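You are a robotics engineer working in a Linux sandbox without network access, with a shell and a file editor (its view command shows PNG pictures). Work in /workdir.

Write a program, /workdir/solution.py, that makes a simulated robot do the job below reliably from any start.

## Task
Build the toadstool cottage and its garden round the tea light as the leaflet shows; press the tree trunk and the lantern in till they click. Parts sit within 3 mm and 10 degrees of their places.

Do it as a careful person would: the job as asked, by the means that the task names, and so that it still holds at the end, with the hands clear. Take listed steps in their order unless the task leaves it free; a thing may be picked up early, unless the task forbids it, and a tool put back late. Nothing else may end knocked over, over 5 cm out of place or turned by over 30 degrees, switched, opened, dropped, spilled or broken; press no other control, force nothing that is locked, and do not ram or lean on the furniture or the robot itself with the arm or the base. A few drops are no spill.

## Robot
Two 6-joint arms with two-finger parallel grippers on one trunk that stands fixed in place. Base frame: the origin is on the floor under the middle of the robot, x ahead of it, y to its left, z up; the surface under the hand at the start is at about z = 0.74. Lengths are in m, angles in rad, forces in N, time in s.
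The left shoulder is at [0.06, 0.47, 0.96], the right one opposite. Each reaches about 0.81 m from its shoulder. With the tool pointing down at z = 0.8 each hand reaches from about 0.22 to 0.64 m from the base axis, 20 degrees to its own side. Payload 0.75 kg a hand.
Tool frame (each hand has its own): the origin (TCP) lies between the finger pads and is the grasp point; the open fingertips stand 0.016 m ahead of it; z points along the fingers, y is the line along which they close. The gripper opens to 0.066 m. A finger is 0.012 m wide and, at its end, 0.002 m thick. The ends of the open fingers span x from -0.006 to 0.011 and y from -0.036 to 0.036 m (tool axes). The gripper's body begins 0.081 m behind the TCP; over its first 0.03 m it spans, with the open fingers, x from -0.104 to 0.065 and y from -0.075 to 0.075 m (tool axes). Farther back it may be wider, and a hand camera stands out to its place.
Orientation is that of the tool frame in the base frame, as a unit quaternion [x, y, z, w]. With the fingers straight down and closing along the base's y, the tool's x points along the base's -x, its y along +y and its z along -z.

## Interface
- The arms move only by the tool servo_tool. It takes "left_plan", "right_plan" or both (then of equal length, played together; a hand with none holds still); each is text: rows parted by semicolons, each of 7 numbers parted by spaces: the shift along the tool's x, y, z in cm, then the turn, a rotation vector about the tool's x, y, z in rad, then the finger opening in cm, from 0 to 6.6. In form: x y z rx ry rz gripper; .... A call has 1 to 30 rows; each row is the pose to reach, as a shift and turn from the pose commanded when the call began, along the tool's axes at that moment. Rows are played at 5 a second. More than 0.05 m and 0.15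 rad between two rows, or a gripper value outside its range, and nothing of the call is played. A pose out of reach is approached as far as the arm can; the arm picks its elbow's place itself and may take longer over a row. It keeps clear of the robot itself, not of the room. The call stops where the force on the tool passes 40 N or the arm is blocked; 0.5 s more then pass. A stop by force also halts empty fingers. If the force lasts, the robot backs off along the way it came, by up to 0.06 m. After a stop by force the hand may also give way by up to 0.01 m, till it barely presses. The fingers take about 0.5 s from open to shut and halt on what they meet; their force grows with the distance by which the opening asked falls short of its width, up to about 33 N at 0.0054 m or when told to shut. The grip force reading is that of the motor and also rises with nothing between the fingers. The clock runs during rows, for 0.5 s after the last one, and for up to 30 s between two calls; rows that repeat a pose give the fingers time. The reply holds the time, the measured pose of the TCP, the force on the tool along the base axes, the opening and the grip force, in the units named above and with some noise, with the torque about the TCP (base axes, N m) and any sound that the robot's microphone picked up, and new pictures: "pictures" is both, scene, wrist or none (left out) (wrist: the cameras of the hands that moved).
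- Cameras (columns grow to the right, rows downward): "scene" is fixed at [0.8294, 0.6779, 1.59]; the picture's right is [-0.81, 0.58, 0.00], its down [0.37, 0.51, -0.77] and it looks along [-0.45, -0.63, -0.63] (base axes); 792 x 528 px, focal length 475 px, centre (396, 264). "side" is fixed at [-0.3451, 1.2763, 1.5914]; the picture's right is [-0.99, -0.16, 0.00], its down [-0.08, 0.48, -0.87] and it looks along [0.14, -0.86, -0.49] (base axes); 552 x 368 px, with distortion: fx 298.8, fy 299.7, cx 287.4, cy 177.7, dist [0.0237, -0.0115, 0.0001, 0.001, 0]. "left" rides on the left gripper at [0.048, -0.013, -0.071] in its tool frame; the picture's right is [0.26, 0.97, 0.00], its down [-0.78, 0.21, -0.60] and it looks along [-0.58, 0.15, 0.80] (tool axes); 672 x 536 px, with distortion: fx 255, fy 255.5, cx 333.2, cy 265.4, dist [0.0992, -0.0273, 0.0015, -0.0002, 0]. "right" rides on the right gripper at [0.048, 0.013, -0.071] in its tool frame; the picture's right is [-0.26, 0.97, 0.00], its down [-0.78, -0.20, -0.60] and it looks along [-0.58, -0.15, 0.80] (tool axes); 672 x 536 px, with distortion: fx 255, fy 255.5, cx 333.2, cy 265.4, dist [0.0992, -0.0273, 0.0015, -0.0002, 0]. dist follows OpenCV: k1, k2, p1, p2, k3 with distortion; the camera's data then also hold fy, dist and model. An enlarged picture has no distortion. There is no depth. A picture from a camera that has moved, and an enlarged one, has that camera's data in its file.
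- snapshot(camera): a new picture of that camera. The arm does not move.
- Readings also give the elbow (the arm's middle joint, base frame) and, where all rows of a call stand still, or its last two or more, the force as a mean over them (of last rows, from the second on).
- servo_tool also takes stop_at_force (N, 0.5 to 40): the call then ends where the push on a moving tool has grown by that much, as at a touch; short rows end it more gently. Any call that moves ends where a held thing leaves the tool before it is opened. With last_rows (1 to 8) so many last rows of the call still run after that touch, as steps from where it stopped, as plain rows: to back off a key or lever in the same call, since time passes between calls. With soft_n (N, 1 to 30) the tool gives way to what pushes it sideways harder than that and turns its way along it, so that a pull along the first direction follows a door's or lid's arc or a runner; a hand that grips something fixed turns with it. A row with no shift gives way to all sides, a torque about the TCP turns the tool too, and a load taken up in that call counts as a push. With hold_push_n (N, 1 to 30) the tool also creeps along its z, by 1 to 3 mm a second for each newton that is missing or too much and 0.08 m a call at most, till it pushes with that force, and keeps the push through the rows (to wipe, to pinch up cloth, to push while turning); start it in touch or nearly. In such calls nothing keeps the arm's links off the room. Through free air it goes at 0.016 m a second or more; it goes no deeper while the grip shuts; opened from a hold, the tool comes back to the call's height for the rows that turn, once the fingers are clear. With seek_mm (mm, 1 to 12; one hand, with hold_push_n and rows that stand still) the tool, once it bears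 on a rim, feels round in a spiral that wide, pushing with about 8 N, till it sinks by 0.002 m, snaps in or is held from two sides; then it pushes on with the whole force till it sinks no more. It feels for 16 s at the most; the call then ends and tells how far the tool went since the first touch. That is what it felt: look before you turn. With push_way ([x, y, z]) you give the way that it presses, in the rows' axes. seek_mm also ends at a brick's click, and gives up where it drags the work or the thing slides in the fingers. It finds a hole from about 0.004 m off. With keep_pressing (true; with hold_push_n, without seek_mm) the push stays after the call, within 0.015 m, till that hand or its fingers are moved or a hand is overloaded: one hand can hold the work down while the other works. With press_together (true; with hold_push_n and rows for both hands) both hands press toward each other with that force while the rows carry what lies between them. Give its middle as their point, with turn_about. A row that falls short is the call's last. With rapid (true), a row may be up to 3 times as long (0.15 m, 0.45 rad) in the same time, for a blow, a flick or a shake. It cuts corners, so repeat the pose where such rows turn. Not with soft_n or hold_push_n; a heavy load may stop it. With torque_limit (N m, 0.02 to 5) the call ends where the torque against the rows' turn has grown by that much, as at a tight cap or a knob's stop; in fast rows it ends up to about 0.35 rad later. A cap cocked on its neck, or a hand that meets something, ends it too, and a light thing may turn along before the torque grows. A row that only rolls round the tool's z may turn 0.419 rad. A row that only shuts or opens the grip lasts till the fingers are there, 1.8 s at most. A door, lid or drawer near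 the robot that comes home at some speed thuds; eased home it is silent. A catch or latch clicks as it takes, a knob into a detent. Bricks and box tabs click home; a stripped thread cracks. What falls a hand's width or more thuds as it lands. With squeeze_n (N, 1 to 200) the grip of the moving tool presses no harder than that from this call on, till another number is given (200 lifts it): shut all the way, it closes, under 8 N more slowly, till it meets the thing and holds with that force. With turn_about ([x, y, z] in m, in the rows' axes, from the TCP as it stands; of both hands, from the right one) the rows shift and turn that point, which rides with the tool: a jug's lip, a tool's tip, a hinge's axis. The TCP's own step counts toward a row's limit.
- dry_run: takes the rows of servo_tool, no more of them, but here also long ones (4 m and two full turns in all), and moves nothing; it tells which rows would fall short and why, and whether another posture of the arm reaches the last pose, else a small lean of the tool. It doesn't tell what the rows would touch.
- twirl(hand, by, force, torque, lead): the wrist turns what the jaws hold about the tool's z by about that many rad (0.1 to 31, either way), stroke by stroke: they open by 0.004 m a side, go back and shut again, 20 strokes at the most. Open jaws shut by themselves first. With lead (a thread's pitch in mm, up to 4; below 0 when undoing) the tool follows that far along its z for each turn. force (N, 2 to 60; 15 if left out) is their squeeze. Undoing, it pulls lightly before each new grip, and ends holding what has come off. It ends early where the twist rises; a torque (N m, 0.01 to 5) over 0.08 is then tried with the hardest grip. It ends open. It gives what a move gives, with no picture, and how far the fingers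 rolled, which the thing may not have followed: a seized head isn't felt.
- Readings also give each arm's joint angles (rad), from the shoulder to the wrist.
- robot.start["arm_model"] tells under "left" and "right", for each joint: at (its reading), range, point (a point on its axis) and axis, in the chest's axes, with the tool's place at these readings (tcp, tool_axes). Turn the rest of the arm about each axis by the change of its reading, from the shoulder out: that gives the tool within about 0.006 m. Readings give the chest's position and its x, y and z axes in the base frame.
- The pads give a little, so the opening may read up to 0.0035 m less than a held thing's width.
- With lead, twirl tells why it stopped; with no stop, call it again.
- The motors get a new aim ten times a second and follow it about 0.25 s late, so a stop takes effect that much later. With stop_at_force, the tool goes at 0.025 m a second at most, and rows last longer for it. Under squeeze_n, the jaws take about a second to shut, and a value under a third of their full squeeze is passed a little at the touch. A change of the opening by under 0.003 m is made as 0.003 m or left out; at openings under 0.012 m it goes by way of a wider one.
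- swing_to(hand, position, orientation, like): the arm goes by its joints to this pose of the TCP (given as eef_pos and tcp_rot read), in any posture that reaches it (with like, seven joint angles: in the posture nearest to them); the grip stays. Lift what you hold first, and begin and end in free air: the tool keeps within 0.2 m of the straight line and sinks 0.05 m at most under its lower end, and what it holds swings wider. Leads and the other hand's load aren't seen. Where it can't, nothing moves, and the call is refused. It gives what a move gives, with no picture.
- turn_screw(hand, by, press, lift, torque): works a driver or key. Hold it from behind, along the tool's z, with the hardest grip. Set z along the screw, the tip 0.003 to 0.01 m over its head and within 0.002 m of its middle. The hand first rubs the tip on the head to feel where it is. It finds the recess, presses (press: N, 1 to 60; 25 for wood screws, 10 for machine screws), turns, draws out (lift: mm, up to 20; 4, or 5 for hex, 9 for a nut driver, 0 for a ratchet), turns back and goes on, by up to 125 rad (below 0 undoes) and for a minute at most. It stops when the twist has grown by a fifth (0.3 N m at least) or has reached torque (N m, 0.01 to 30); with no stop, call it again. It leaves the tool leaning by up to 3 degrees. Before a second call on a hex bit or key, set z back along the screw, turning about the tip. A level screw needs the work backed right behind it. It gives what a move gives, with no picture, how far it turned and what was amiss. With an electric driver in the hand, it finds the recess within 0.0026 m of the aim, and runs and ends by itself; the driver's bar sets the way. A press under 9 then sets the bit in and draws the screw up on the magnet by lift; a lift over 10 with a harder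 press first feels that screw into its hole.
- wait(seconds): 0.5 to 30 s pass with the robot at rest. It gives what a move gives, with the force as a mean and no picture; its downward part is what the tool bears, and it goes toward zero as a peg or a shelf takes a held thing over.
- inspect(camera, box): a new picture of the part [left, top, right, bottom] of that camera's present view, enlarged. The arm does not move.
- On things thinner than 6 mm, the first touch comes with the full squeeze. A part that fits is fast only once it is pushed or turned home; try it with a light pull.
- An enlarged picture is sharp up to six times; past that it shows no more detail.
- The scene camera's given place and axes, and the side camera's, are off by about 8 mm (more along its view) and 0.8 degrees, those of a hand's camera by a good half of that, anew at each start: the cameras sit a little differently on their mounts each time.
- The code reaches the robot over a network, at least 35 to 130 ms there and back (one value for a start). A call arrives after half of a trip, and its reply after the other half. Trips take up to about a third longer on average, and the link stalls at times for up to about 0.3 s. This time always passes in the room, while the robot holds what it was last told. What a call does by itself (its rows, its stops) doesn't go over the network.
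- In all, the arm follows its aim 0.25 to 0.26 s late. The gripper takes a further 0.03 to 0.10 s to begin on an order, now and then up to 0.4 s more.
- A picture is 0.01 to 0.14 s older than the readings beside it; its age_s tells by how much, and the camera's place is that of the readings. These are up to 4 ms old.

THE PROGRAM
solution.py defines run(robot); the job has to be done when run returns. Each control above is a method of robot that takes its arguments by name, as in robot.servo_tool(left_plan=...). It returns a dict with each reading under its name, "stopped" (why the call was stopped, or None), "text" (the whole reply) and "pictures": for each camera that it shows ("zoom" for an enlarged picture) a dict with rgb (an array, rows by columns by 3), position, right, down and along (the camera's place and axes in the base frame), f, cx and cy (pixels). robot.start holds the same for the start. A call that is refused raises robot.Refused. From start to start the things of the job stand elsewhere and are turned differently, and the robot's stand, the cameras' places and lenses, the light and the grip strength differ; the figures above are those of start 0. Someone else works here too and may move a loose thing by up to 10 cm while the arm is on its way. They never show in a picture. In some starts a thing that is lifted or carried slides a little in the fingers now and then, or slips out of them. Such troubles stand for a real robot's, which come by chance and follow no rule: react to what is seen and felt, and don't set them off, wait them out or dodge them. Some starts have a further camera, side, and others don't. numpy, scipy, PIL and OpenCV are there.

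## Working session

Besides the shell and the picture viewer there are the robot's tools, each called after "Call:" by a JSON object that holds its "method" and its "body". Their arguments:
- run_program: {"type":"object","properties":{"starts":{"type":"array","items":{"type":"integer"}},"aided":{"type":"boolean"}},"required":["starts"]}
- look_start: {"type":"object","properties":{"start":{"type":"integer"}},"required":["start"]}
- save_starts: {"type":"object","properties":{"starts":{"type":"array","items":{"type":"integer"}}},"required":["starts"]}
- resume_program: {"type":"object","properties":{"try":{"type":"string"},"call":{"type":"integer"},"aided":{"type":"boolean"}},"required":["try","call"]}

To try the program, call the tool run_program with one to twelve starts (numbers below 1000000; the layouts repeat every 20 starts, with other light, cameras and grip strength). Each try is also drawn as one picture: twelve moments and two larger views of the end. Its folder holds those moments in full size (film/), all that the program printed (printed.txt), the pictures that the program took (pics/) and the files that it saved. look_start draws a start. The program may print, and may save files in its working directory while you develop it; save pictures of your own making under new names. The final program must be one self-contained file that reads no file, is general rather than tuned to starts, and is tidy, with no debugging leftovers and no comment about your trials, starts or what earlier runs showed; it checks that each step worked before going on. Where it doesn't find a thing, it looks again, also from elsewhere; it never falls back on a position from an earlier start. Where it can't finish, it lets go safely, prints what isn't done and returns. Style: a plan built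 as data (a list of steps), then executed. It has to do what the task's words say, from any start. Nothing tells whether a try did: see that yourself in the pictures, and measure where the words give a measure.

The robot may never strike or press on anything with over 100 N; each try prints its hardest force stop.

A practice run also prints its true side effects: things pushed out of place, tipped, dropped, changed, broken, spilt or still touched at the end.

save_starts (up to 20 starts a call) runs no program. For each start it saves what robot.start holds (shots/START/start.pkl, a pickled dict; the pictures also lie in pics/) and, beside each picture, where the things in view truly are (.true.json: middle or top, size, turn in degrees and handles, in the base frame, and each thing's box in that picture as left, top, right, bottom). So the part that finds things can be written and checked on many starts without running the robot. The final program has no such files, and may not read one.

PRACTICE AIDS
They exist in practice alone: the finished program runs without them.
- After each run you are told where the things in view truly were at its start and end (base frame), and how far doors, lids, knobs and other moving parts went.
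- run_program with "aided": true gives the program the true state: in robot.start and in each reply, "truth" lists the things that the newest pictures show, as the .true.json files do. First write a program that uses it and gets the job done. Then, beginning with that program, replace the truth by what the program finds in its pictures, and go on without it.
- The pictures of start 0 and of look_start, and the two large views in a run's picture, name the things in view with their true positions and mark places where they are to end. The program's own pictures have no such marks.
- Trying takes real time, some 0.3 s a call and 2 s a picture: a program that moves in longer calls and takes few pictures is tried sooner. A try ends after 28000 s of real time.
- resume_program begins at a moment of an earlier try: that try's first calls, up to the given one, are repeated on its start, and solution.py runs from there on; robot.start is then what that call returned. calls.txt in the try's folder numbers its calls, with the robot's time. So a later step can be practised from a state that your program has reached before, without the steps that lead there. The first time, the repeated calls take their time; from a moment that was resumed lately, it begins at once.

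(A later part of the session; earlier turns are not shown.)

Call:
{"method": "run_program", "body": {"starts": [92,93,94,95,96,97,98,99,105,111,102,106]}}

```text
start 92: the program ran to its end; ended at 1789 s after 821 calls; force stops 0; side effects: none; picture: runs/029_start92/film.png
truly, at the start (base frame, m): electric tea light middle [0.304, 0.234, 0.761], turned -51.0 degrees; cottage wall middle [0.641, 0.341, 0.77], turned 30.0 degrees; brown door panel middle [0.38, -0.199, 0.767], turned 99.0 degrees; blue window panel middle [0.382, 0.194, 0.759], turned 40.0 degrees; blue window panel middle [0.42, -0.321, 0.759], turned 109.0 degrees; red toadstool roof middle [0.488, -0.164, 0.774], turned -102.0 degrees; white roof spot middle [0.621, 0.135, 0.759], turned -179.0 degrees; white roof spot middle [0.441, 0.099, 0.759], turned 3.0 degrees; white roof spot middle [0.576, 0.153, 0.761], turned 27.0 degrees; white roof spot middle [0.542, 0.343, 0.75], turned 70.0 degrees; large tree tier middle [0.401, 0.309, 0.757], turned -27.0 degrees; medium tree tier middle [0.417, -0.051, 0.756], turned -136.0 degrees; small tree tier middle [0.5, 0.255, 0.761], turned -90.0 degrees; white fence middle [0.595, -0.165, 0.771], turned -90.0 degrees; white fence middle [0.595, -0.24, 0.771], turned -90.0 degrees; tree trunk middle [0.595, -0.3, 0.788], turned -90.0 degrees
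truly, at the end (base frame, m): electric tea light middle [0.537, 0.025, 0.785], turned 93.0 degrees; cottage wall middle [0.538, 0.024, 0.794], turned -90.0 degrees; brown door panel middle [0.513, 0.024, 0.794], turned -90.0 degrees; blue window panel middle [0.537, 0.049, 0.801], turned 0.0 degrees; red toadstool roof middle [0.537, 0.025, 0.837], turned -180.0 degrees; white roof spot middle [0.538, -0.002, 0.837], turned 168.0 degrees; white roof spot middle [0.564, 0.025, 0.838], turned -62.0 degrees; white roof spot middle [0.537, 0.052, 0.837], turned -12.0 degrees; white roof spot middle [0.511, 0.024, 0.837], turned -162.0 degrees; large tree tier middle [0.546, -0.053, 0.797], turned -50.0 degrees; medium tree tier middle [0.546, -0.053, 0.813], turned -170.0 degrees; small tree tier middle [0.546, -0.054, 0.833], turned -171.0 degrees; white fence middle [0.491, 0.062, 0.777], turned -118.0 degrees; white fence middle [0.484, -0.018, 0.777], turned -90.0 degrees; tree trunk middle [0.546, -0.054, 0.795], turned -80.0 degrees; garden lantern middle [0.5, -0.062, 0.787], turned 122.0 degrees
0.04] lag [  4.8   18.66   7.99 -11.02   1.46   5.31]
[786]   TEXT ['heard: snap'] {'heard': 'snap'}
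[786]   press [ 0.09 -0.05 -8.45] F [ 1.5  -1.17  5.91] M [-0.1  -0.03 -0.09] moved [-0.99  0.03 -1.35] lag [  3.55  26.43  12.91 -13.77  -3.77  -3.93]
[789]   slide left [ 0.03  0.14 25.  ] short [ 2.13 -3.88 10.47] F [ 3.52 -5.04 -3.41]
[792]   m251 lantern s=0.88 n=587 d(  0.2  -0.2  -0.0)mm (  0.5   0.9  -0.0)deg doubt 0.12
[792]     height -0.2 aside 0.16 turn 1.1
[792] SEATED lantern d( -0.0  -0.2  -0.2)mm (  0.5   1.0   0.0)deg
[821] CONFIRM ['tea light 0.00/0 0.0', 'door 0.66/43 1.2', 'window 0.00/0 0.0', 'window 0.00/0 0.0', 'roof 0.93/472 0.4', 'spot 0.73/108 0.7', 'spot 0.75/109 0.5', 'spot 0.69/81 0.8', 'spot 0.66/82 0.6', 'large tier 0.00/0 0.0', 'medium tier 0.00/0 0.0', 'small tier 0.79/171 1.1', 'fence 0.66/172 0.7', 'fence 0.71/165 1.0', 'lantern 0.77/215 0.4']
[821] SURVEY 102 new: [] lack [] moved []
The cottage and its garden are built.
[821] END real 2589 rss 519
                                                                                                                                                                                                                                                                                                                                                                                                                                                                                                                                                                                                                                                                                                                                                                                                                                                                                                                                                                                                                                                                                                                                                                                                                                                                                                                                                                                                                                                                                                                                                            .

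start 93: the program ran to its end; ended at 2478 s after 1129 calls; force stops 0; side effects: none; picture: runs/029_start93/film.png
truly, at the start (base frame, m): electric tea light middle [0.323, 0.182, 0.764], turned -13.0 degrees; cottage wall middle [0.483, 0.184, 0.774], turned -168.0 degrees; brown door panel middle [0.398, 0.122, 0.767], turned 167.0 degrees; blue window panel middle [0.327, -0.131, 0.759], turned -54.0 degrees; blue window panel middle [0.37, -0.144, 0.759], turned 89.0 degrees; red toadstool roof middle [0.471, -0.196, 0.774], turned 166.0 degrees; white roof spot middle [0.654, 0.113, 0.75], turned -18.0 degrees; white roof spot middle [0.427, 0.279, 0.759], turned 11.0 degrees; white roof spot middle [0.316, 0.224, 0.759], turned 56.0 degrees; white roof spot middle [0.521, 0.309, 0.759], turned -57.0 degrees; large tree tier middle [0.367, 0.311, 0.757], turned 65.0 degrees; medium tree tier middle [0.309, -0.022, 0.754], turned -143.0 degrees; small tree tier middle [0.5, 0.255, 0.761], turned -90.0 degrees; white fence middle [0.595, -0.165, 0.771], turned -90.0 degrees; white fence middle [0.595, -0.24, 0.771], turned -90.0 degrees; tree trunk middle [0.595, -0.3, 0.788], turned -90.0 degrees
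truly, at the end (base frame, m): electric tea light middle [0.537, 0.025, 0.785], turned -139.0 degrees; cottage wall middle [0.537, 0.025, 0.794], turned -90.0 degrees; brown door panel middle [0.514, 0.025, 0.794], turned -90.0 degrees; blue window panel middle [0.538, 0.0, 0.801], turned 0.0 degrees; blue window panel middle [0.538, 0.049, 0.801], turned -180.0 degrees; red toadstool roof middle [0.538, 0.026, 0.837], turned 90.0 degrees; white roof spot middle [0.511, 0.026, 0.837], turned 17.0 degrees; white roof spot middle [0.538, 0.053, 0.837], turned -168.0 degrees; white roof spot middle [0.565, 0.026, 0.837], turned -102.0 degrees; large tree tier middle [0.545, -0.053, 0.797], turned 30.0 degrees; medium tree tier middle [0.545, -0.053, 0.813], turned 70.0 degrees; small tree tier middle [0.545, -0.053, 0.833], turned 150.0 degrees; white fence middle [0.491, 0.063, 0.777], turned -118.0 degrees; white fence middle [0.483, -0.017, 0.777], turned -91.0 degrees; tree trunk middle [0.545, -0.053, 0.795], turned -72.0 degrees; garden lantern middle [0.499, -0.061, 0.787], turned 40.0 degrees
 3.51] M [0.05 0.   0.04] moved [-0.58 -0.15 -1.05] lag [  4.88  23.93  -2.5  -12.78  -1.11  -3.39]
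[1098]   slide right [-0.13  0.04 25.  ] short [3.39 2.03 4.8 ] F [ 5.86  3.2  -3.78]
[1101]   m310 base s=0.86 n=123 d( -0.3  -0.2  -0.4)mm ( -0.5   0.2   0.3)deg doubt 0.15
[1101]   m311 lantern s=0.85 n=529 d(  0.1  -0.3   0.3)mm ( -0.3   0.1   0.0)deg doubt 0.14
[1101]     height 0.1 aside 0.05 turn 0.3
[1101] SEATED lantern d( -0.0  -0.0   0.1)mm (  0.2  -0.1   0.0)deg
[1129] CONFIRM ['tea light 0.00/0 0.0', 'door 0.73/39 1.3', 'window 0.00/0 0.0', 'window 0.00/0 0.0', 'roof 0.86/404 2.1', 'spot 0.74/94 1.9', 'spot 0.57/76 1.4', 'spot 0.81/80 2.3', 'spot 0.77/76 2.0', 'large tier 0.00/0 0.0', 'medium tier 0.00/0 0.0', 'small tier 0.78/179 1.6', 'fence 0.59/161 0.7', 'fence 0.65/163 0.7', 'lantern 0.70/184 1.0']
[1129] SURVEY 103 new: [('block', [515.0, -289.0, 7.0], 1)] lack [] moved [('spot', 1.6), ('spot', 1.6)]
The cottage and its garden are built.
[1129] END real 3331 rss 494
                                                                                                                                                                                                                                                                                                                                                                                                                                                                                                                                                                                                                                                                                                                                                                                                                                                                                                                                                                                                                                                                                                                                                                                                                                                                                                                                                                                                                                                                                                                                                            .
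
start 94: the program ran to its end; ended at 1837 s after 845 calls; force stops 0; side effects: none; picture: runs/029_start94/film.png
truly, at the start (base frame, m): electric tea light middle [0.616, -0.13, 0.755], turned 81.0 degrees; cottage wall middle [0.385, 0.254, 0.774], turned 128.0 degrees; brown door panel middle [0.381, 0.064, 0.767], turned 77.0 degrees; blue window panel middle [0.456, 0.163, 0.759], turned -102.0 degrees; blue window panel middle [0.372, -0.138, 0.759], turned -94.0 degrees; red toadstool roof middle [0.452, -0.216, 0.774], turned 83.0 degrees; white roof spot middle [0.486, 0.267, 0.759], turned 11.0 degrees; white roof spot middle [0.547, 0.306, 0.75], turned 127.0 degrees; white roof spot middle [0.45, 0.09, 0.759], turned -110.0 degrees; white roof spot middle [0.371, -0.055, 0.759], turned -78.0 degrees; large tree tier middle [0.274, 0.196, 0.757], turned -165.0 degrees; medium tree tier middle [0.273, -0.112, 0.756], turned 17.0 degrees; small tree tier middle [0.45, 0.205, 0.761], turned -90.0 degrees; white fence middle [0.545, -0.215, 0.771], turned -90.0 degrees; white fence middle [0.545, -0.29, 0.771], turned -90.0 degrees; tree trunk middle [0.545, -0.35, 0.788], turned -90.0 degrees
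truly, at the end (base frame, m): cottage wall middle [0.489, -0.026, 0.794], turned -90.0 degrees; brown door panel middle [0.464, -0.026, 0.794], turned -90.0 degrees; blue window panel middle [0.489, -0.002, 0.801], turned 0.0 degrees; blue window panel middle [0.489, -0.051, 0.801], turned 180.0 degrees; red toadstool roof middle [0.488, -0.026, 0.837], turned 90.0 degrees; white roof spot middle [0.462, -0.026, 0.837], turned 18.0 degrees; white roof spot middle [0.489, 0.001, 0.837], turned 41.0 degrees; white roof spot middle [0.515, -0.026, 0.837], turned -50.0 degrees; large tree tier middle [0.496, -0.104, 0.797], turned -171.0 degrees; medium tree tier middle [0.496, -0.104, 0.813], turned -50.0 degrees; small tree tier middle [0.496, -0.104, 0.833], turned -130.0 degrees; white fence middle [0.442, 0.012, 0.777], turned -118.0 degrees; white fence middle [0.434, -0.068, 0.777], turned -90.0 degrees; tree trunk middle [0.496, -0.104, 0.795], turned -56.0 degrees; garden lantern middle [0.45, -0.112, 0.787], turned -63.0 degrees; pink mailer right inner wall middle [0.395, 0.626, 0.741], turned to 0.0 degrees (shut 90.0, open 0.0)
truly, parts that move: pink mailer right inner wall turns from 90 (shut) to 0 (open) degrees: 0 at the start, 0 to 0 on the way, 0 at the end
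   0.03] lag [ -1.86  17.04   9.93 -18.85 -10.43  -2.65]
[811]   TEXT ['heard: snap'] {'heard': 'snap'}
[811]   press [ -0.01  -0.01 -11.27] F [-0.04  0.42  9.99] M [ 0.09 -0.04 -0.12] moved [-0.36 -0.71 -1.19] lag [ -0.7   22.82  12.67 -20.01  -9.05  -1.81]
[814]   slide right [-0.14  0.02 25.  ] short [2.7  1.93 5.86] F [ 0.07  0.55 -2.82]
[817]   m264 lantern s=0.84 n=517 d( -0.0   0.0   0.1)mm (  0.0  -0.0   0.0)deg doubt 0.14
[817]     height 0.2 aside 0.12 turn 0.0
[817] SEATED lantern d( -0.1   0.0   0.2)mm ( -0.0  -0.0   0.0)deg
[845] CONFIRM ['tea light 0.00/0 0.0', 'door 0.00/0 0.0', 'window 0.00/0 0.0', 'window 0.00/0 0.0', 'roof 0.87/438 1.2', 'spot 0.71/91 1.3', 'spot 0.66/90 1.1', 'spot 0.75/98 1.1', 'spot 0.63/80 1.2', 'large tier 0.00/0 0.0', 'medium tier 0.00/0 0.0', 'small tier 0.73/169 1.6', 'fence 0.49/178 0.5', 'fence 0.55/120 0.5', 'lantern 0.72/219 0.7']
[845] SURVEY 102 new: [] lack [] moved []
The cottage and its garden are built.
[845] END real 2705 rss 473
                                                                                                                                                                                                                                                                                                                                                                                                                                                                                                                                                                                                                                                                                                                                                                                                                                                                                                                                                                                                                                                                                                                                                                                                                                                                                                                                                                                                                                                          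                                                                                                  .

start 95: the program ran to its end; ended at 2324 s after 1036 calls; force stops 0; side effects: none; picture: runs/029_start95/film.png
truly, at the start (base frame, m): electric tea light middle [0.305, -0.164, 0.761], turned 13.0 degrees; cottage wall middle [0.658, 0.27, 0.77], turned 12.0 degrees; brown door panel middle [0.427, 0.272, 0.767], turned -3.0 degrees; blue window panel middle [0.535, -0.131, 0.759], turned -76.0 degrees; blue window panel middle [0.484, 0.198, 0.759], turned 15.0 degrees; red toadstool roof middle [0.516, -0.213, 0.774], turned 172.0 degrees; white roof spot middle [0.45, 0.304, 0.759], turned 81.0 degrees; white roof spot middle [0.329, 0.149, 0.759], turned -156.0 degrees; white roof spot middle [0.541, 0.198, 0.759], turned -172.0 degrees; white roof spot middle [0.644, -0.105, 0.75], turned 141.0 degrees; large tree tier middle [0.536, 0.351, 0.754], turned 133.0 degrees; medium tree tier middle [0.4, 0.052, 0.756], turned 129.0 degrees; small tree tier middle [0.5, 0.255, 0.761], turned -90.0 degrees; white fence middle [0.595, -0.165, 0.771], turned -90.0 degrees; white fence middle [0.595, -0.24, 0.771], turned -90.0 degrees; tree trunk middle [0.595, -0.3, 0.788], turned -90.0 degrees
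truly, at the end (base frame, m): electric tea light middle [0.536, 0.023, 0.785], turned -124.0 degrees; cottage wall middle [0.538, 0.022, 0.794], turned -89.0 degrees; brown door panel middle [0.514, 0.021, 0.794], turned -89.0 degrees; blue window panel middle [0.538, 0.046, 0.801], turned 1.0 degrees; red toadstool roof middle [0.537, 0.023, 0.837], turned -89.0 degrees; white roof spot middle [0.51, 0.022, 0.837], turned 103.0 degrees; white roof spot middle [0.538, -0.004, 0.837], turned 109.0 degrees; white roof spot middle [0.537, 0.049, 0.837], turned 140.0 degrees; white roof spot middle [0.564, 0.023, 0.837], turned 131.0 degrees; large tree tier middle [0.547, -0.055, 0.797], turned -49.0 degrees; medium tree tier middle [0.547, -0.055, 0.813], turned 111.0 degrees; small tree tier middle [0.547, -0.055, 0.833], turned 152.0 degrees; white fence middle [0.491, 0.06, 0.777], turned -117.0 degrees; white fence middle [0.484, -0.02, 0.777], turned -89.0 degrees; garden lantern middle [0.501, -0.064, 0.787], turned 170.0 degrees; pink mailer right inner wall middle [0.445, 0.676, 0.741], turned to 0.0 degrees (shut 90.0, open 0.0)
truly, parts that move: pink mailer right inner wall turns from 90 (shut) to 0 (open) degrees: 0 at the start, 0 to 0 on the way, 0 at the end
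]   press [  0.13   0.01 -11.27] F [ 2.82  5.22 12.01] M [-0.08 -0.05 -0.1 ] moved [-0.36 -0.27 -1.45] lag [-1.99 29.64  8.84 29.81  6.88 -3.91]
[1006]   slide right [-0.1   0.04 25.  ] short [ 3.29  1.2  10.17] F [ 1.12  0.86 -2.78]
[1009]   m298 base s=0.79 n=171 d(  0.1   0.4   0.5)mm (  0.0   0.4   0.2)deg doubt 0.26
[1009]   m299 lantern s=0.87 n=436 d(  0.5   0.3   1.0)mm ( -0.0   0.7   0.0)deg doubt 0.15
[1009]     height 0.4 aside 0.15 turn 0.3
[1009] SEATED lantern d(  0.1  -0.1   0.4)mm ( -0.1   0.3   0.0)deg
[1036] CONFIRM ['tea light 0.00/0 0.0', 'door 0.57/23 1.7', 'window 0.00/0 0.0', 'window 0.09/10 0.6', 'roof 0.85/405 1.0', 'spot 0.65/84 1.1', 'spot 0.66/93 1.0', 'spot 0.75/95 0.7', 'spot 0.62/85 0.8', 'large tier 0.00/0 0.0', 'medium tier 0.00/0 0.0', 'small tier 0.77/155 0.2', 'fence 0.56/114 1.1', 'fence 0.64/97 1.4', 'lantern 0.77/212 0.4']
[1036] SURVEY 103 new: [] lack [] moved [('fence', 1.7)]
The cottage and its garden are built.
[1036] END real 3322 rss 486
                                                                                                                                                                                                                                                                                                                                                                                                                                                                                                                                                                                                                                                                                                                                                                                                                                                                                                                                                                                                                                                                                                                                                                                                                                                                                                                                                                                                                                                          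                                                                                                  .

start 96: the program ran to its end; ended at 2075 s after 917 calls; force stops 0; side effects: none; picture: runs/029_start96/film.png
truly, at the start (base frame, m): electric tea light middle [0.386, 0.401, 0.761], turned 62.0 degrees; cottage wall middle [0.537, 0.362, 0.774], turned -94.0 degrees; brown door panel middle [0.348, -0.035, 0.767], turned 69.0 degrees; blue window panel middle [0.337, 0.125, 0.759], turned 46.0 degrees; blue window panel middle [0.41, -0.17, 0.759], turned 20.0 degrees; red toadstool roof middle [0.5, -0.135, 0.774], turned -78.0 degrees; white roof spot middle [0.417, 0.321, 0.759], turned -174.0 degrees; white roof spot middle [0.367, 0.239, 0.759], turned -143.0 degrees; white roof spot middle [0.638, 0.277, 0.75], turned 148.0 degrees; white roof spot middle [0.434, -0.051, 0.759], turned 141.0 degrees; large tree tier middle [0.4, 0.041, 0.757], turned 130.0 degrees; medium tree tier middle [0.457, -0.25, 0.756], turned -161.0 degrees; small tree tier middle [0.5, 0.305, 0.761], turned -90.0 degrees; white fence middle [0.595, -0.115, 0.771], turned -90.0 degrees; white fence middle [0.595, -0.19, 0.771], turned -90.0 degrees; tree trunk middle [0.595, -0.25, 0.788], turned -90.0 degrees
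truly, at the end (base frame, m): electric tea light middle [0.538, 0.076, 0.785], turned -25.0 degrees; cottage wall middle [0.539, 0.076, 0.794], turned -89.0 degrees; brown door panel middle [0.514, 0.076, 0.794], turned -89.0 degrees; blue window panel middle [0.539, 0.1, 0.801], turned -179.0 degrees; red toadstool roof middle [0.538, 0.075, 0.837], turned 1.0 degrees; white roof spot middle [0.512, 0.075, 0.837], turned -162.0 degrees; white roof spot middle [0.539, 0.048, 0.837], turned 74.0 degrees; white roof spot middle [0.538, 0.102, 0.837], turned -139.0 degrees; white roof spot middle [0.565, 0.076, 0.837], turned 132.0 degrees; large tree tier middle [0.547, -0.002, 0.797], turned 150.0 degrees; medium tree tier middle [0.547, -0.002, 0.813], turned -50.0 degrees; small tree tier middle [0.546, -0.002, 0.833], turned -8.0 degrees; white fence middle [0.492, 0.114, 0.777], turned -118.0 degrees; white fence middle [0.485, 0.033, 0.777], turned -90.0 degrees; garden lantern middle [0.501, -0.011, 0.787], turned -82.0 degrees; pink mailer right inner wall middle [0.445, 0.726, 0.741], turned to 0.0 degrees (shut 90.0, open 0.0)
truly, parts that move: pink mailer right inner wall turns from 90 (shut) to 0 (open) degrees: 0 at the start, 0 to 0 on the way, 0 at the end
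.3   30.64  18.17 -25.62  -4.73   1.82]
[884]   TEXT ['heard: snap'] {'heard': 'snap'}
[884]   press [  0.02  -0.   -14.09] F [-2.42 -1.44 13.08] M [ 0.19 -0.02 -0.11] moved [ 0.48 -1.4  -1.34] lag [  0.9   31.47  20.72 -22.67 -11.65  -6.9 ]
[887]   slide right [-0.09  0.02 25.  ] short [ 2.58  3.32 12.76] F [ 5.27  3.35 -3.29]
[890]   m272 lantern s=0.90 n=591 d(  0.2   0.2   0.2)mm ( -0.1   0.0  -0.0)deg doubt 0.11
[890]     height 0.2 aside 0.06 turn 0.3
[890] SEATED lantern d( -0.0  -0.1   0.2)mm ( -0.1   0.3   0.0)deg
[917] CONFIRM ['tea light 0.00/0 0.0', 'door 0.48/40 0.6', 'window 0.00/0 0.0', 'window 0.00/0 0.0', 'roof 0.88/420 1.2', 'spot 0.75/91 1.2', 'spot 0.82/98 1.2', 'spot 0.75/72 1.5', 'spot 0.68/65 1.1', 'large tier 0.00/0 0.0', 'medium tier 0.00/0 0.0', 'small tier 0.79/154 0.9', 'fence 0.56/108 0.8', 'fence 0.68/168 0.5', 'lantern 0.76/179 1.1']
[917] SURVEY 102 new: [] lack [] moved [('rack', 2.1)]
The cottage and its garden are built.
[917] END real 2891 rss 529
                                                                                                                                                                                                                                                                                                                                                                                                                                                                                                                                                                                                                                                                                                                                                                                                                                                                                                                                                                                                                                                                                                                                                                                                                                                                                                                                                                                                                                                          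                                                                                                  .

start 97: the program ran to its end; ended at 2020 s after 963 calls; force stops 0; side effects: none; picture: runs/029_start97/film.png
truly, at the start (base frame, m): electric tea light middle [0.305, 0.167, 0.761], turned -131.0 degrees; cottage wall middle [0.387, 0.215, 0.774], turned 125.0 degrees; brown door panel middle [0.506, 0.231, 0.767], turned 132.0 degrees; blue window panel middle [0.447, 0.293, 0.759], turned 158.0 degrees; blue window panel middle [0.32, -0.267, 0.759], turned 128.0 degrees; red toadstool roof middle [0.5, -0.135, 0.774], turned -78.0 degrees; white roof spot middle [0.377, 0.12, 0.759], turned 63.0 degrees; white roof spot middle [0.301, 0.301, 0.75], turned -171.0 degrees; white roof spot middle [0.424, 0.024, 0.759], turned -166.0 degrees; white roof spot middle [0.475, 0.173, 0.759], turned -179.0 degrees; large tree tier middle [0.458, 0.364, 0.757], turned 9.0 degrees; medium tree tier middle [0.387, -0.087, 0.756], turned 129.0 degrees; small tree tier middle [0.5, 0.305, 0.761], turned -90.0 degrees; white fence middle [0.595, -0.115, 0.771], turned -90.0 degrees; white fence middle [0.595, -0.19, 0.771], turned -90.0 degrees; tree trunk middle [0.595, -0.25, 0.788], turned -90.0 degrees
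truly, at the end (base frame, m): electric tea light middle [0.537, 0.074, 0.785], turned 23.0 degrees; cottage wall middle [0.538, 0.074, 0.794], turned -90.0 degrees; brown door panel middle [0.513, 0.073, 0.794], turned -90.0 degrees; blue window panel middle [0.537, 0.098, 0.801], turned 0.0 degrees; blue window panel middle [0.537, 0.049, 0.801], turned 180.0 degrees; red toadstool roof middle [0.537, 0.074, 0.837], turned 0.0 degrees; white roof spot middle [0.537, 0.048, 0.837], turned -73.0 degrees; white roof spot middle [0.51, 0.074, 0.838], turned 72.0 degrees; white roof spot middle [0.564, 0.075, 0.837], turned 162.0 degrees; white roof spot middle [0.537, 0.101, 0.837], turned -73.0 degrees; large tree tier middle [0.546, -0.005, 0.797], turned -170.0 degrees; medium tree tier middle [0.546, -0.004, 0.813], turned -170.0 degrees; small tree tier middle [0.546, -0.004, 0.833], turned -50.0 degrees; white fence middle [0.492, 0.111, 0.777], turned -118.0 degrees; white fence middle [0.484, 0.031, 0.777], turned -90.0 degrees; tree trunk middle [0.546, -0.004, 0.795], turned -106.0 degrees
2] lag [  2.22  31.24   9.29 -30.51   1.33  10.34]
[929]   TEXT ['heard: snap'] {'heard': 'snap'}
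[929]   press [  0.05  -0.03 -14.09] F [ 4.6   4.24 12.21] M [ 0.3   0.01 -0.09] moved [ 0.19 -0.23 -0.58] lag [  0.78  39.48  10.04 -33.36  11.4    4.79]
[932]   slide right [-0.17  0.02 25.  ] short [ 4.72  3.7  15.38] F [ 1.8   1.82 -2.51]
[935]   m296 lantern s=0.90 n=537 d( -0.1  -0.2   0.2)mm (  0.0   0.2  -0.0)deg doubt 0.11
[935]     height 0.2 aside 0.08 turn 0.3
[935] SEATED lantern d( -0.0  -0.1   0.2)mm ( -0.0   0.3  -0.0)deg
[963] CONFIRM ['tea light 0.00/0 0.0', 'door 0.61/59 0.7', 'window 0.00/0 0.0', 'window 0.00/0 0.0', 'roof 0.92/440 0.8', 'spot 0.73/108 0.9', 'spot 0.81/109 0.6', 'spot 0.74/86 1.3', 'spot 0.55/77 1.7', 'large tier 0.00/0 0.0', 'medium tier 0.00/0 0.0', 'small tier 0.73/180 0.7', 'fence 0.63/152 0.6', 'fence 0.68/163 0.8', 'lantern 0.77/206 0.6']
[963] SURVEY 101 new: [] lack [] moved []
The cottage and its garden are built.
[963] END real 2862 rss 493
                                                                                                                                                                                                                                                                                                                                                                                                                                                                                                                                                                                                                                                                                                                                                                                                                                                                                                                                                                                                                                                                                                                                                                                                                                                                                                                                                                                                                                                                                                                                                            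.

start 98: the program ran to its end; ended at 1839 s after 852 calls; force stops 0; side effects: none; picture: runs/029_start98/film.png
truly, at the start (base frame, m): electric tea light middle [0.376, -0.286, 0.764], turned 75.0 degrees; cottage wall middle [0.332, 0.152, 0.774], turned -85.0 degrees; brown door panel middle [0.454, 0.162, 0.767], turned 176.0 degrees; blue window panel middle [0.632, 0.158, 0.759], turned 177.0 degrees; blue window panel middle [0.361, 0.024, 0.759], turned -117.0 degrees; red toadstool roof middle [0.473, -0.192, 0.774], turned -138.0 degrees; white roof spot middle [0.614, 0.251, 0.761], turned 119.0 degrees; white roof spot middle [0.313, 0.039, 0.75], turned 9.0 degrees; white roof spot middle [0.393, 0.143, 0.759], turned 178.0 degrees; white roof spot middle [0.42, 0.322, 0.759], turned -36.0 degrees; large tree tier middle [0.431, 0.237, 0.757], turned 26.0 degrees; medium tree tier middle [0.308, -0.117, 0.754], turned -91.0 degrees; small tree tier middle [0.5, 0.255, 0.761], turned -90.0 degrees; white fence middle [0.595, -0.165, 0.771], turned -90.0 degrees; white fence middle [0.595, -0.24, 0.771], turned -90.0 degrees; tree trunk middle [0.595, -0.3, 0.788], turned -90.0 degrees
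truly, at the end (base frame, m): electric tea light middle [0.537, 0.024, 0.785], turned -157.0 degrees; cottage wall middle [0.537, 0.024, 0.794], turned -90.0 degrees; brown door panel middle [0.512, 0.024, 0.794], turned -90.0 degrees; blue window panel middle [0.537, 0.048, 0.801], turned 180.0 degrees; blue window panel middle [0.537, 0.0, 0.801], turned 0.0 degrees; red toadstool roof middle [0.537, 0.024, 0.837], turned 180.0 degrees; white roof spot middle [0.538, 0.051, 0.837], turned -168.0 degrees; white roof spot middle [0.564, 0.023, 0.837], turned -18.0 degrees; white roof spot middle [0.537, -0.003, 0.837], turned 73.0 degrees; white roof spot middle [0.511, 0.024, 0.837], turned 17.0 degrees; large tree tier middle [0.545, -0.053, 0.797], turned -10.0 degrees; medium tree tier middle [0.546, -0.053, 0.813], turned 150.0 degrees; small tree tier middle [0.545, -0.054, 0.833], turned -8.0 degrees; white fence middle [0.491, 0.062, 0.777], turned -118.0 degrees; white fence middle [0.483, -0.018, 0.777], turned -90.0 degrees; tree trunk middle [0.545, -0.054, 0.795], turned -83.0 degrees
.44  35.86  17.   -45.32  -9.53   3.99]
[820]   slide right [-0.1   0.02 25.  ] short [ 2.82  2.53 15.17] F [ 6.22  3.13 -3.5 ]
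[823]   m265 base s=0.60 n=235 d( -0.1   0.2   0.3)mm (  0.7  -0.3   0.2)deg doubt 0.19
[823]   m266 lantern s=0.79 n=558 d(  0.0  -0.6  -0.7)mm (  1.2  -0.5  -0.0)deg doubt 0.14
[823]     height -0.2 aside 0.60 turn 0.6
[823] SEATED lantern d( -0.1  -0.6  -0.2)mm (  0.6  -0.2  -0.0)deg
[852] CONFIRM ['tea light 0.00/0 0.0', 'door 0.56/39 0.6', 'window 0.00/0 0.0', 'window 0.00/0 0.0', 'roof 0.90/455 0.7', 'spot 0.63/102 0.5', 'spot 0.64/100 0.8', 'spot 0.70/82 0.6', 'spot 0.54/71 0.9', 'large tier 0.00/0 0.0', 'medium tier 0.00/0 0.0', 'small tier 0.79/177 0.7', 'fence 0.67/148 0.6', 'fence 0.67/207 0.5', 'lantern 0.74/219 0.4']
[852] SURVEY 102 new: [('block', [495.0, -289.0, 7.0], 1)] lack [] moved [('window', 1.6), ('roof', 1.6), ('spot', 1.8), ('spot', 2.0), ('spot', 1.7), ('spot', 1.9)]
The cottage and its garden are built.
[852] END real 2706 rss 482
                                                                                                                                                                                                                                                                                                                                                                                                                                                                                                                                                                                                                                                                                                                                                                                                                                                                                                                                                                                                                                                                                                                                                                                                                                                                                                                                                                                                                                                                                                                                                            .

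start 99: the program ran to its end; ended at 1684 s after 799 calls; force stops 0; side effects: none; picture: runs/029_start99/film.png
truly, at the start (base frame, m): electric tea light middle [0.619, 0.16, 0.764], turned -78.0 degrees; cottage wall middle [0.631, 0.04, 0.774], turned -93.0 degrees; brown door panel middle [0.566, 0.242, 0.767], turned -93.0 degrees; blue window panel middle [0.656, 0.284, 0.747], turned 39.0 degrees; blue window panel middle [0.301, 0.011, 0.75], turned -94.0 degrees; red toadstool roof middle [0.45, -0.181, 0.774], turned -38.0 degrees; white roof spot middle [0.475, 0.404, 0.75], turned -103.0 degrees; white roof spot middle [0.324, 0.215, 0.759], turned -28.0 degrees; white roof spot middle [0.5, 0.267, 0.759], turned -11.0 degrees; white roof spot middle [0.309, 0.158, 0.75], turned -47.0 degrees; large tree tier middle [0.42, 0.281, 0.757], turned 127.0 degrees; medium tree tier middle [0.514, -0.289, 0.756], turned -179.0 degrees; small tree tier middle [0.5, 0.305, 0.761], turned -90.0 degrees; white fence middle [0.595, -0.115, 0.771], turned -90.0 degrees; white fence middle [0.595, -0.19, 0.771], turned -90.0 degrees; tree trunk middle [0.595, -0.25, 0.788], turned -90.0 degrees
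truly, at the end (base frame, m): cottage wall middle [0.538, 0.074, 0.794], turned -90.0 degrees; brown door panel middle [0.514, 0.073, 0.794], turned -90.0 degrees; blue window panel middle [0.538, 0.098, 0.801], turned 0.0 degrees; blue window panel middle [0.539, 0.049, 0.801], turned 0.0 degrees; red toadstool roof middle [0.539, 0.074, 0.837], turned 90.0 degrees; white roof spot middle [0.512, 0.074, 0.837], turned -77.0 degrees; white roof spot middle [0.539, 0.048, 0.838], turned 55.0 degrees; white roof spot middle [0.539, 0.101, 0.837], turned 108.0 degrees; white roof spot middle [0.566, 0.074, 0.837], turned 103.0 degrees; large tree tier middle [0.546, -0.004, 0.797], turned -91.0 degrees; medium tree tier middle [0.546, -0.004, 0.813], turned 110.0 degrees; small tree tier middle [0.546, -0.004, 0.833], turned -170.0 degrees; white fence middle [0.491, 0.112, 0.777], turned -118.0 degrees; white fence middle [0.484, 0.032, 0.777], turned -90.0 degrees; tree trunk middle [0.546, -0.004, 0.795], turned -106.0 degrees; garden lantern middle [0.5, -0.012, 0.787], turned -96.0 degrees
snap'}
[767]   press [ -0.01  -0.01 -11.27] F [-1.45 -0.88 10.65] M [ 0.07 -0.03 -0.03] moved [-0.22 -0.01 -1.01] lag [ -3.85  28.35  14.59 -23.73  -2.68   1.33]
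[770]   slide right [-0.14  0.07 25.  ] short [0.72 0.68 3.54] F [ 3.82  3.01 -2.79]
[773]   m264 lantern s=0.84 n=523 d(  0.0  -0.1   0.3)mm (  0.1  -0.1   0.0)deg doubt 0.15
[773]     height 0.2 aside 0.17 turn 0.1
[773] SEATED lantern d( -0.0  -0.2   0.2)mm (  0.1  -0.1  -0.0)deg
[799] CONFIRM ['tea light 0.00/0 0.0', 'door 0.59/16 0.8', 'window 0.00/0 0.0', 'window 0.07/7 0.3', 'roof 0.84/347 1.7', 'spot 0.71/96 1.7', 'spot 0.77/50 1.9', 'spot 0.82/86 1.5', 'spot 0.53/59 1.9', 'large tier 0.00/0 0.0', 'medium tier 0.00/0 0.0', 'small tier 0.77/161 1.3', 'fence 0.60/100 1.0', 'fence 0.66/152 0.2', 'lantern 0.76/163 1.5']
[799] SURVEY 101 new: [] lack [] moved [('trunk', 1.8), ('large tier', 1.7), ('medium tier', 1.7), ('small tier', 1.7), ('lantern', 1.6)]
The cottage and its garden are built.
[799] END real 2538 rss 516
                                                                                                                                                                                                                                                                                                                                                                                                                                                                                                                                                                                                                                                                                                                                                                                                                                                                                                                                                                                                                                                                                                                                                                                                                                                                                                                                                                                                                                                                                                                                                            .

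start 105: the program ran to its end; ended at 1881 s after 860 calls; force stops 0; side effects: none; picture: runs/029_start105/film.png
truly, at the start (base frame, m): electric tea light middle [0.627, -0.114, 0.764], turned -10.0 degrees; cottage wall middle [0.356, 0.03, 0.774], turned 25.0 degrees; brown door panel middle [0.335, 0.158, 0.767], turned 88.0 degrees; blue window panel middle [0.563, 0.33, 0.759], turned -171.0 degrees; blue window panel middle [0.303, -0.123, 0.755], turned -3.0 degrees; red toadstool roof middle [0.481, -0.188, 0.774], turned -3.0 degrees; white roof spot middle [0.633, 0.091, 0.759], turned 129.0 degrees; white roof spot middle [0.32, 0.303, 0.759], turned -170.0 degrees; white roof spot middle [0.629, 0.136, 0.759], turned 82.0 degrees; white roof spot middle [0.424, 0.015, 0.759], turned 111.0 degrees; large tree tier middle [0.472, 0.313, 0.757], turned 40.0 degrees; medium tree tier middle [0.358, -0.166, 0.756], turned -15.0 degrees; small tree tier middle [0.5, 0.255, 0.761], turned -90.0 degrees; white fence middle [0.595, -0.165, 0.771], turned -90.0 degrees; white fence middle [0.595, -0.24, 0.771], turned -90.0 degrees; tree trunk middle [0.595, -0.3, 0.788], turned -90.0 degrees
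truly, at the end (base frame, m): electric tea light middle [0.537, 0.024, 0.785], turned -6.0 degrees; cottage wall middle [0.537, 0.024, 0.794], turned -89.0 degrees; brown door panel middle [0.512, 0.023, 0.794], turned -89.0 degrees; blue window panel middle [0.537, 0.048, 0.801], turned -179.0 degrees; blue window panel middle [0.537, 0.0, 0.801], turned -179.0 degrees; red toadstool roof middle [0.537, 0.025, 0.837], turned -89.0 degrees; white roof spot middle [0.564, 0.025, 0.837], turned 164.0 degrees; white roof spot middle [0.511, 0.024, 0.837], turned -129.0 degrees; white roof spot middle [0.537, 0.051, 0.837], turned 140.0 degrees; white roof spot middle [0.538, -0.002, 0.837], turned 140.0 degrees; large tree tier middle [0.546, -0.054, 0.797], turned -10.0 degrees; medium tree tier middle [0.546, -0.054, 0.813], turned -90.0 degrees; small tree tier middle [0.546, -0.055, 0.833], turned 150.0 degrees; white fence middle [0.492, 0.061, 0.777], turned -118.0 degrees; white fence middle [0.484, -0.018, 0.777], turned -90.0 degrees; tree trunk middle [0.546, -0.054, 0.795], turned -79.0 degrees
': 'snap'}
[826]   press [  0.06  -0.08 -11.27] F [ 1.43 -3.19  8.06] M [ 0.   -0.11  0.06] moved [-0.18  0.21 -1.02] lag [  3.43  30.    18.4  -16.28  -6.38  -5.72]
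[829]   slide left [-0.09 -0.02 25.  ] short [ 1.09 -2.64  9.46] F [ 3.19 -4.86 -3.71]
[832]   m261 base s=0.72 n=221 d(  0.2  -0.4   0.3)mm (  0.3  -0.3   0.2)deg doubt 0.17
[832]   m262 lantern s=0.83 n=609 d(  0.1  -0.5  -0.3)mm (  0.6   0.9  -0.0)deg doubt 0.13
[832]     height -0.2 aside 0.23 turn 1.3
[832] SEATED lantern d( -0.2   0.0  -0.2)mm (  0.4   1.2   0.0)deg
[860] CONFIRM ['tea light 0.00/0 0.0', 'door 0.54/62 0.9', 'window 0.00/0 0.0', 'window 0.28/18 0.8', 'roof 0.90/353 0.9', 'spot 0.74/90 0.9', 'spot 0.75/77 1.5', 'spot 0.57/58 1.5', 'spot 0.72/48 0.7', 'large tier 0.00/0 0.0', 'medium tier 0.00/0 0.0', 'small tier 0.78/159 0.9', 'fence 0.56/120 0.6', 'fence 0.66/179 0.7', 'lantern 0.78/206 0.3']
[860] SURVEY 102 new: [] lack [] moved []
The cottage and its garden are built.
[860] END real 2653 rss 492
                                                                                                                                                                                                                                                                                                                                                                                                                                                                                                                                                                                                                                                                                                                                                                                                                                                                                                                                                                                                                                                                                                                                                                                                                                                                                                                                                                                                                                                                                                                                                            .

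start 111: the program ran to its end; ended at 2235 s after 1010 calls; force stops 0; side effects: none; picture: runs/029_start111/film.png
truly, at the start (base frame, m): electric tea light middle [0.273, -0.038, 0.764], turned 140.0 degrees; cottage wall middle [0.455, 0.065, 0.774], turned -82.0 degrees; brown door panel middle [0.288, -0.206, 0.767], turned -121.0 degrees; blue window panel middle [0.29, 0.153, 0.759], turned -103.0 degrees; blue window panel middle [0.378, -0.002, 0.759], turned 90.0 degrees; red toadstool roof middle [0.45, -0.285, 0.774], turned -78.0 degrees; white roof spot middle [0.353, 0.177, 0.759], turned 59.0 degrees; white roof spot middle [0.48, 0.2, 0.759], turned -94.0 degrees; white roof spot middle [0.381, 0.087, 0.759], turned 170.0 degrees; white roof spot middle [0.485, 0.235, 0.759], turned -110.0 degrees; large tree tier middle [0.601, 0.259, 0.748], turned -26.0 degrees; medium tree tier middle [0.6, -0.177, 0.752], turned 10.0 degrees; small tree tier middle [0.45, 0.155, 0.761], turned -90.0 degrees; white fence middle [0.545, -0.265, 0.771], turned -90.0 degrees; white fence middle [0.545, -0.34, 0.771], turned -90.0 degrees; tree trunk middle [0.545, -0.4, 0.788], turned -90.0 degrees
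truly, at the end (base frame, m): cottage wall middle [0.487, -0.074, 0.794], turned -90.0 degrees; brown door panel middle [0.463, -0.074, 0.794], turned -90.0 degrees; blue window panel middle [0.487, -0.098, 0.801], turned 180.0 degrees; blue window panel middle [0.488, -0.049, 0.801], turned 0.0 degrees; red toadstool roof middle [0.488, -0.075, 0.837], turned -90.0 degrees; white roof spot middle [0.461, -0.074, 0.837], turned 130.0 degrees; white roof spot middle [0.488, -0.048, 0.837], turned -139.0 degrees; white roof spot middle [0.515, -0.075, 0.837], turned 163.0 degrees; large tree tier middle [0.496, -0.152, 0.797], turned -89.0 degrees; medium tree tier middle [0.496, -0.153, 0.813], turned -170.0 degrees; small tree tier middle [0.496, -0.152, 0.833], turned -129.0 degrees; white fence middle [0.442, -0.036, 0.777], turned -117.0 degrees; white fence middle [0.434, -0.116, 0.777], turned 90.0 degrees; tree trunk middle [0.496, -0.153, 0.795], turned -82.0 degrees; garden lantern middle [0.45, -0.161, 0.787], turned -60.0 degrees; pink mailer right inner wall middle [0.395, 0.576, 0.741], turned to 0.0 degrees (shut 90.0, open 0.0)
truly, parts that move: pink mailer right inner wall turns from 90 (shut) to 0 (open) degrees: 0 at the start, 0 to 0 on the way, 0 at the end
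.93   9.15 -20.95 -10.76   0.6 ]
[978]   slide right [-0.57 -0.19 24.99] short [1.05 0.56 3.61] F [ 3.91  1.16 -3.34]
[981]     anchor [-0.09  0.27 -0.33]
[981]   m302 lantern s=0.77 n=515 d( -0.1   0.1  -0.4)mm (  0.4  -0.3   0.0)deg doubt 0.14
[981]     height -0.7 aside 0.18 turn 0.7
[981] SEATED lantern d(  0.0  -0.2  -0.7)mm (  0.5  -0.4  -0.0)deg
[1010] CONFIRM ['tea light 0.00/0 0.0', 'door 0.00/0 0.0', 'window 0.00/0 0.0', 'window 0.60/25 0.9', 'roof 0.85/411 1.7', 'spot 0.81/93 1.9', 'spot 0.68/88 1.3', 'spot 0.60/77 1.4', 'spot 0.69/74 1.8', 'large tier 0.00/0 0.0', 'medium tier 0.00/0 0.0', 'small tier 0.74/159 1.3', 'fence 0.49/96 0.7', 'fence 0.64/105 0.7', 'lantern 0.74/128 0.5']
[1010] SURVEY 104 new: [] lack [] moved [('tea light', 1.6), ('wall', 1.6), ('window', 1.6), ('window', 2.0), ('roof', 2.1), ('spot', 2.3), ('spot', 2.5), ('spot', 2.1), ('spot', 2.8), ('medium tier', 1.7), ('small tier', 2.0)]
The cottage and its garden are built.
[1010] END real 3083 rss 487
                                                                                                                                                                                                                                                                                                                                                                                                                                                                                                                                                                                                                                                                                                                                                                                                                                                                                                                                                                                                                                                                                                                                                                                                                                                                                                                                                                                                                                                          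                                                                                                  .

start 102: the program ran to its end; ended at 2068 s after 992 calls; force stops 0; side effects: none; picture: runs/029_start102/film.png
truly, at the start (base frame, m): electric tea light middle [0.484, 0.337, 0.764], turned -1.0 degrees; cottage wall middle [0.381, 0.283, 0.774], turned 148.0 degrees; brown door panel middle [0.5, -0.311, 0.767], turned 88.0 degrees; blue window panel middle [0.536, 0.206, 0.759], turned -168.0 degrees; blue window panel middle [0.431, -0.172, 0.759], turned -132.0 degrees; red toadstool roof middle [0.435, -0.076, 0.774], turned 21.0 degrees; white roof spot middle [0.506, 0.267, 0.759], turned -141.0 degrees; white roof spot middle [0.592, 0.16, 0.759], turned -101.0 degrees; white roof spot middle [0.62, 0.328, 0.759], turned -179.0 degrees; white roof spot middle [0.417, 0.02, 0.759], turned -107.0 degrees; large tree tier middle [0.404, 0.2, 0.757], turned 85.0 degrees; medium tree tier middle [0.443, -0.348, 0.754], turned 179.0 degrees; small tree tier middle [0.55, 0.255, 0.761], turned -90.0 degrees; white fence middle [0.645, -0.165, 0.771], turned -90.0 degrees; white fence middle [0.645, -0.24, 0.771], turned -90.0 degrees; tree trunk middle [0.645, -0.3, 0.788], turned -90.0 degrees
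truly, at the end (base frame, m): cottage wall middle [0.588, 0.025, 0.794], turned -90.0 degrees; brown door panel middle [0.563, 0.025, 0.794], turned -90.0 degrees; blue window panel middle [0.588, 0.049, 0.801], turned 180.0 degrees; red toadstool roof middle [0.588, 0.024, 0.837], turned 1.0 degrees; white roof spot middle [0.588, 0.051, 0.837], turned -139.0 degrees; white roof spot middle [0.589, -0.003, 0.837], turned 108.0 degrees; white roof spot middle [0.561, 0.024, 0.837], turned 163.0 degrees; white roof spot middle [0.615, 0.025, 0.837], turned 78.0 degrees; large tree tier middle [0.596, -0.053, 0.797], turned 150.0 degrees; medium tree tier middle [0.596, -0.053, 0.813], turned -50.0 degrees; small tree tier middle [0.596, -0.054, 0.833], turned -170.0 degrees; white fence middle [0.542, 0.063, 0.777], turned -118.0 degrees; white fence middle [0.534, -0.017, 0.777], turned -91.0 degrees; tree trunk middle [0.595, -0.054, 0.795], turned -86.0 degrees; garden lantern middle [0.549, -0.061, 0.787], turned -78.0 degrees; pink mailer right inner wall middle [0.495, 0.676, 0.741], turned to 0.0 degrees (shut 90.0, open 0.0)
truly, parts that move: pink mailer right inner wall turns from 90 (shut) to 0 (open) degrees: 0 at the start, 0 to 0 on the way, 0 at the end
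. ] lag [  3.45  30.8    8.54 -29.78  -0.25   1.59]
[958]   TEXT ['heard: snap'] {'heard': 'snap'}
[958]   press [  0.08   0.1  -14.09] F [ 0.55  1.86 11.8 ] M [ 0.17 -0.09 -0.18] moved [-0.04  0.04 -0.93] lag [  2.95  38.94  11.72 -33.75   5.02   3.24]
[961]   slide right [-0.17  0.06 25.  ] short [ 5.18  1.94 12.91] F [ 5.87  2.88 -3.14]
[964]   m305 lantern s=0.86 n=530 d( -0.0  -0.1   0.8)mm ( -0.3   0.3   0.0)deg doubt 0.14
[964]     height 0.2 aside 0.06 turn 0.2
[964] SEATED lantern d( -0.0  -0.0   0.2)mm (  0.2   0.0  -0.0)deg
[992] CONFIRM ['tea light 0.00/0 0.0', 'door 0.44/88 1.0', 'window 0.00/0 0.0', 'window 0.10/14 0.4', 'roof 0.91/368 1.0', 'spot 0.73/93 1.0', 'spot 0.74/66 0.5', 'spot 0.68/78 1.1', 'spot 0.51/58 1.2', 'large tier 0.00/0 0.0', 'medium tier 0.00/0 0.0', 'small tier 0.81/184 0.9', 'fence 0.59/202 0.6', 'fence 0.69/209 0.6', 'lantern 0.77/225 0.2']
[992] SURVEY 102 new: [] lack [] moved []
The cottage and its garden are built.
[992] END real 2935 rss 505
                                                                                                                                                                                                                                                                                                                                                                                                                                                                                                                                                                                                                                                                                                                                                                                                                                                                                                                                                                                                                                                                                                                                                                                                                                                                                                                                                                                                                                                          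                                                                                                  .

start 106: the program ran to its end; ended at 1988 s after 909 calls; force stops 0; side effects: none; picture: runs/029_start106/film.png
truly, at the start (base frame, m): electric tea light middle [0.303, 0.262, 0.76], turned 97.0 degrees; cottage wall middle [0.332, 0.009, 0.774], turned 100.0 degrees; brown door panel middle [0.633, -0.183, 0.767], turned -75.0 degrees; blue window panel middle [0.441, 0.135, 0.759], turned 145.0 degrees; blue window panel middle [0.423, -0.331, 0.759], turned -46.0 degrees; red toadstool roof middle [0.5, -0.185, 0.774], turned -78.0 degrees; white roof spot middle [0.348, 0.285, 0.759], turned 98.0 degrees; white roof spot middle [0.508, 0.338, 0.759], turned -18.0 degrees; white roof spot middle [0.644, -0.095, 0.75], turned 95.0 degrees; white roof spot middle [0.425, 0.074, 0.759], turned -118.0 degrees; large tree tier middle [0.434, 0.308, 0.757], turned 44.0 degrees; medium tree tier middle [0.341, -0.171, 0.756], turned 7.0 degrees; small tree tier middle [0.5, 0.255, 0.761], turned -90.0 degrees; white fence middle [0.595, -0.165, 0.771], turned -90.0 degrees; white fence middle [0.595, -0.24, 0.771], turned -90.0 degrees; tree trunk middle [0.595, -0.3, 0.788], turned -90.0 degrees
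truly, at the end (base frame, m): electric tea light middle [0.537, 0.024, 0.785], turned -126.0 degrees; cottage wall middle [0.538, 0.024, 0.794], turned -90.0 degrees; brown door panel middle [0.514, 0.025, 0.794], turned -89.0 degrees; blue window panel middle [0.538, 0.049, 0.801], turned -179.0 degrees; red toadstool roof middle [0.538, 0.024, 0.837], turned 0.0 degrees; white roof spot middle [0.537, 0.051, 0.837], turned -139.0 degrees; white roof spot middle [0.511, 0.024, 0.837], turned -17.0 degrees; white roof spot middle [0.538, -0.002, 0.837], turned 41.0 degrees; white roof spot middle [0.564, 0.025, 0.837], turned -162.0 degrees; large tree tier middle [0.546, -0.053, 0.797], turned -9.0 degrees; medium tree tier middle [0.546, -0.053, 0.813], turned 70.0 degrees; small tree tier middle [0.546, -0.054, 0.833], turned -8.0 degrees; white fence middle [0.491, 0.062, 0.777], turned -118.0 degrees; white fence middle [0.484, -0.018, 0.777], turned -90.0 degrees; garden lantern middle [0.5, -0.062, 0.787], turned 161.0 degrees; pink mailer right inner wall middle [0.445, 0.676, 0.741], turned to 0.0 degrees (shut 90.0, open 0.0)
truly, parts that move: pink mailer right inner wall turns from 90 (shut) to 0 (open) degrees: 0 at the start, 0 to 0 on the way, 0 at the end
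5.32  0.16 -2.42]
[879]   slide right [-0.13  0.01 25.  ] short [ 1.24  2.94 10.11] F [ 2.65  4.69 -2.73]
[882]   m274 lantern s=0.87 n=448 d(  0.5   0.6   1.3)mm ( -0.0   0.7  -0.0)deg doubt 0.15
[882]     height 1.0 aside 0.70 turn 0.6
[882] SEATED lantern d(  0.3   0.6   1.0)mm ( -0.0   0.6   0.0)deg
[909] CONFIRM ['tea light 0.00/0 0.0', 'door 0.69/20 0.8', 'window 0.00/0 0.0', 'window 0.00/0 0.0', 'roof 0.89/371 0.6', 'spot 0.74/99 1.0', 'spot 0.62/91 1.0', 'spot 0.80/84 0.8', 'spot 0.52/61 0.7', 'large tier 0.00/0 0.0', 'medium tier 0.00/0 0.0', 'small tier 0.78/181 1.0', 'fence 0.53/115 0.6', 'fence 0.57/124 0.5', 'lantern 0.73/164 0.8']
[909] SURVEY 103 new: [] lack [] moved [('block', 1.7), ('window', 1.7), ('window', 1.6), ('roof', 1.9), ('spot', 2.1), ('spot', 2.0), ('spot', 2.2), ('spot', 2.1), ('trunk', 1.6), ('large tier', 1.9), ('medium tier', 2.1), ('small tier', 2.3), ('fence', 1.9), ('lantern', 2.0)]
The cottage and its garden are built.
[909] END real 2763 rss 533
                                                                                                                                                                                                                                                                                                                                                                                                                                                                                                                                                                                                                                                                                                                                                                                                                                                                                                                                                                                                                                                                                                                                                                                                                                                                                                                                                                                                                                                          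                                                                                                  .
```

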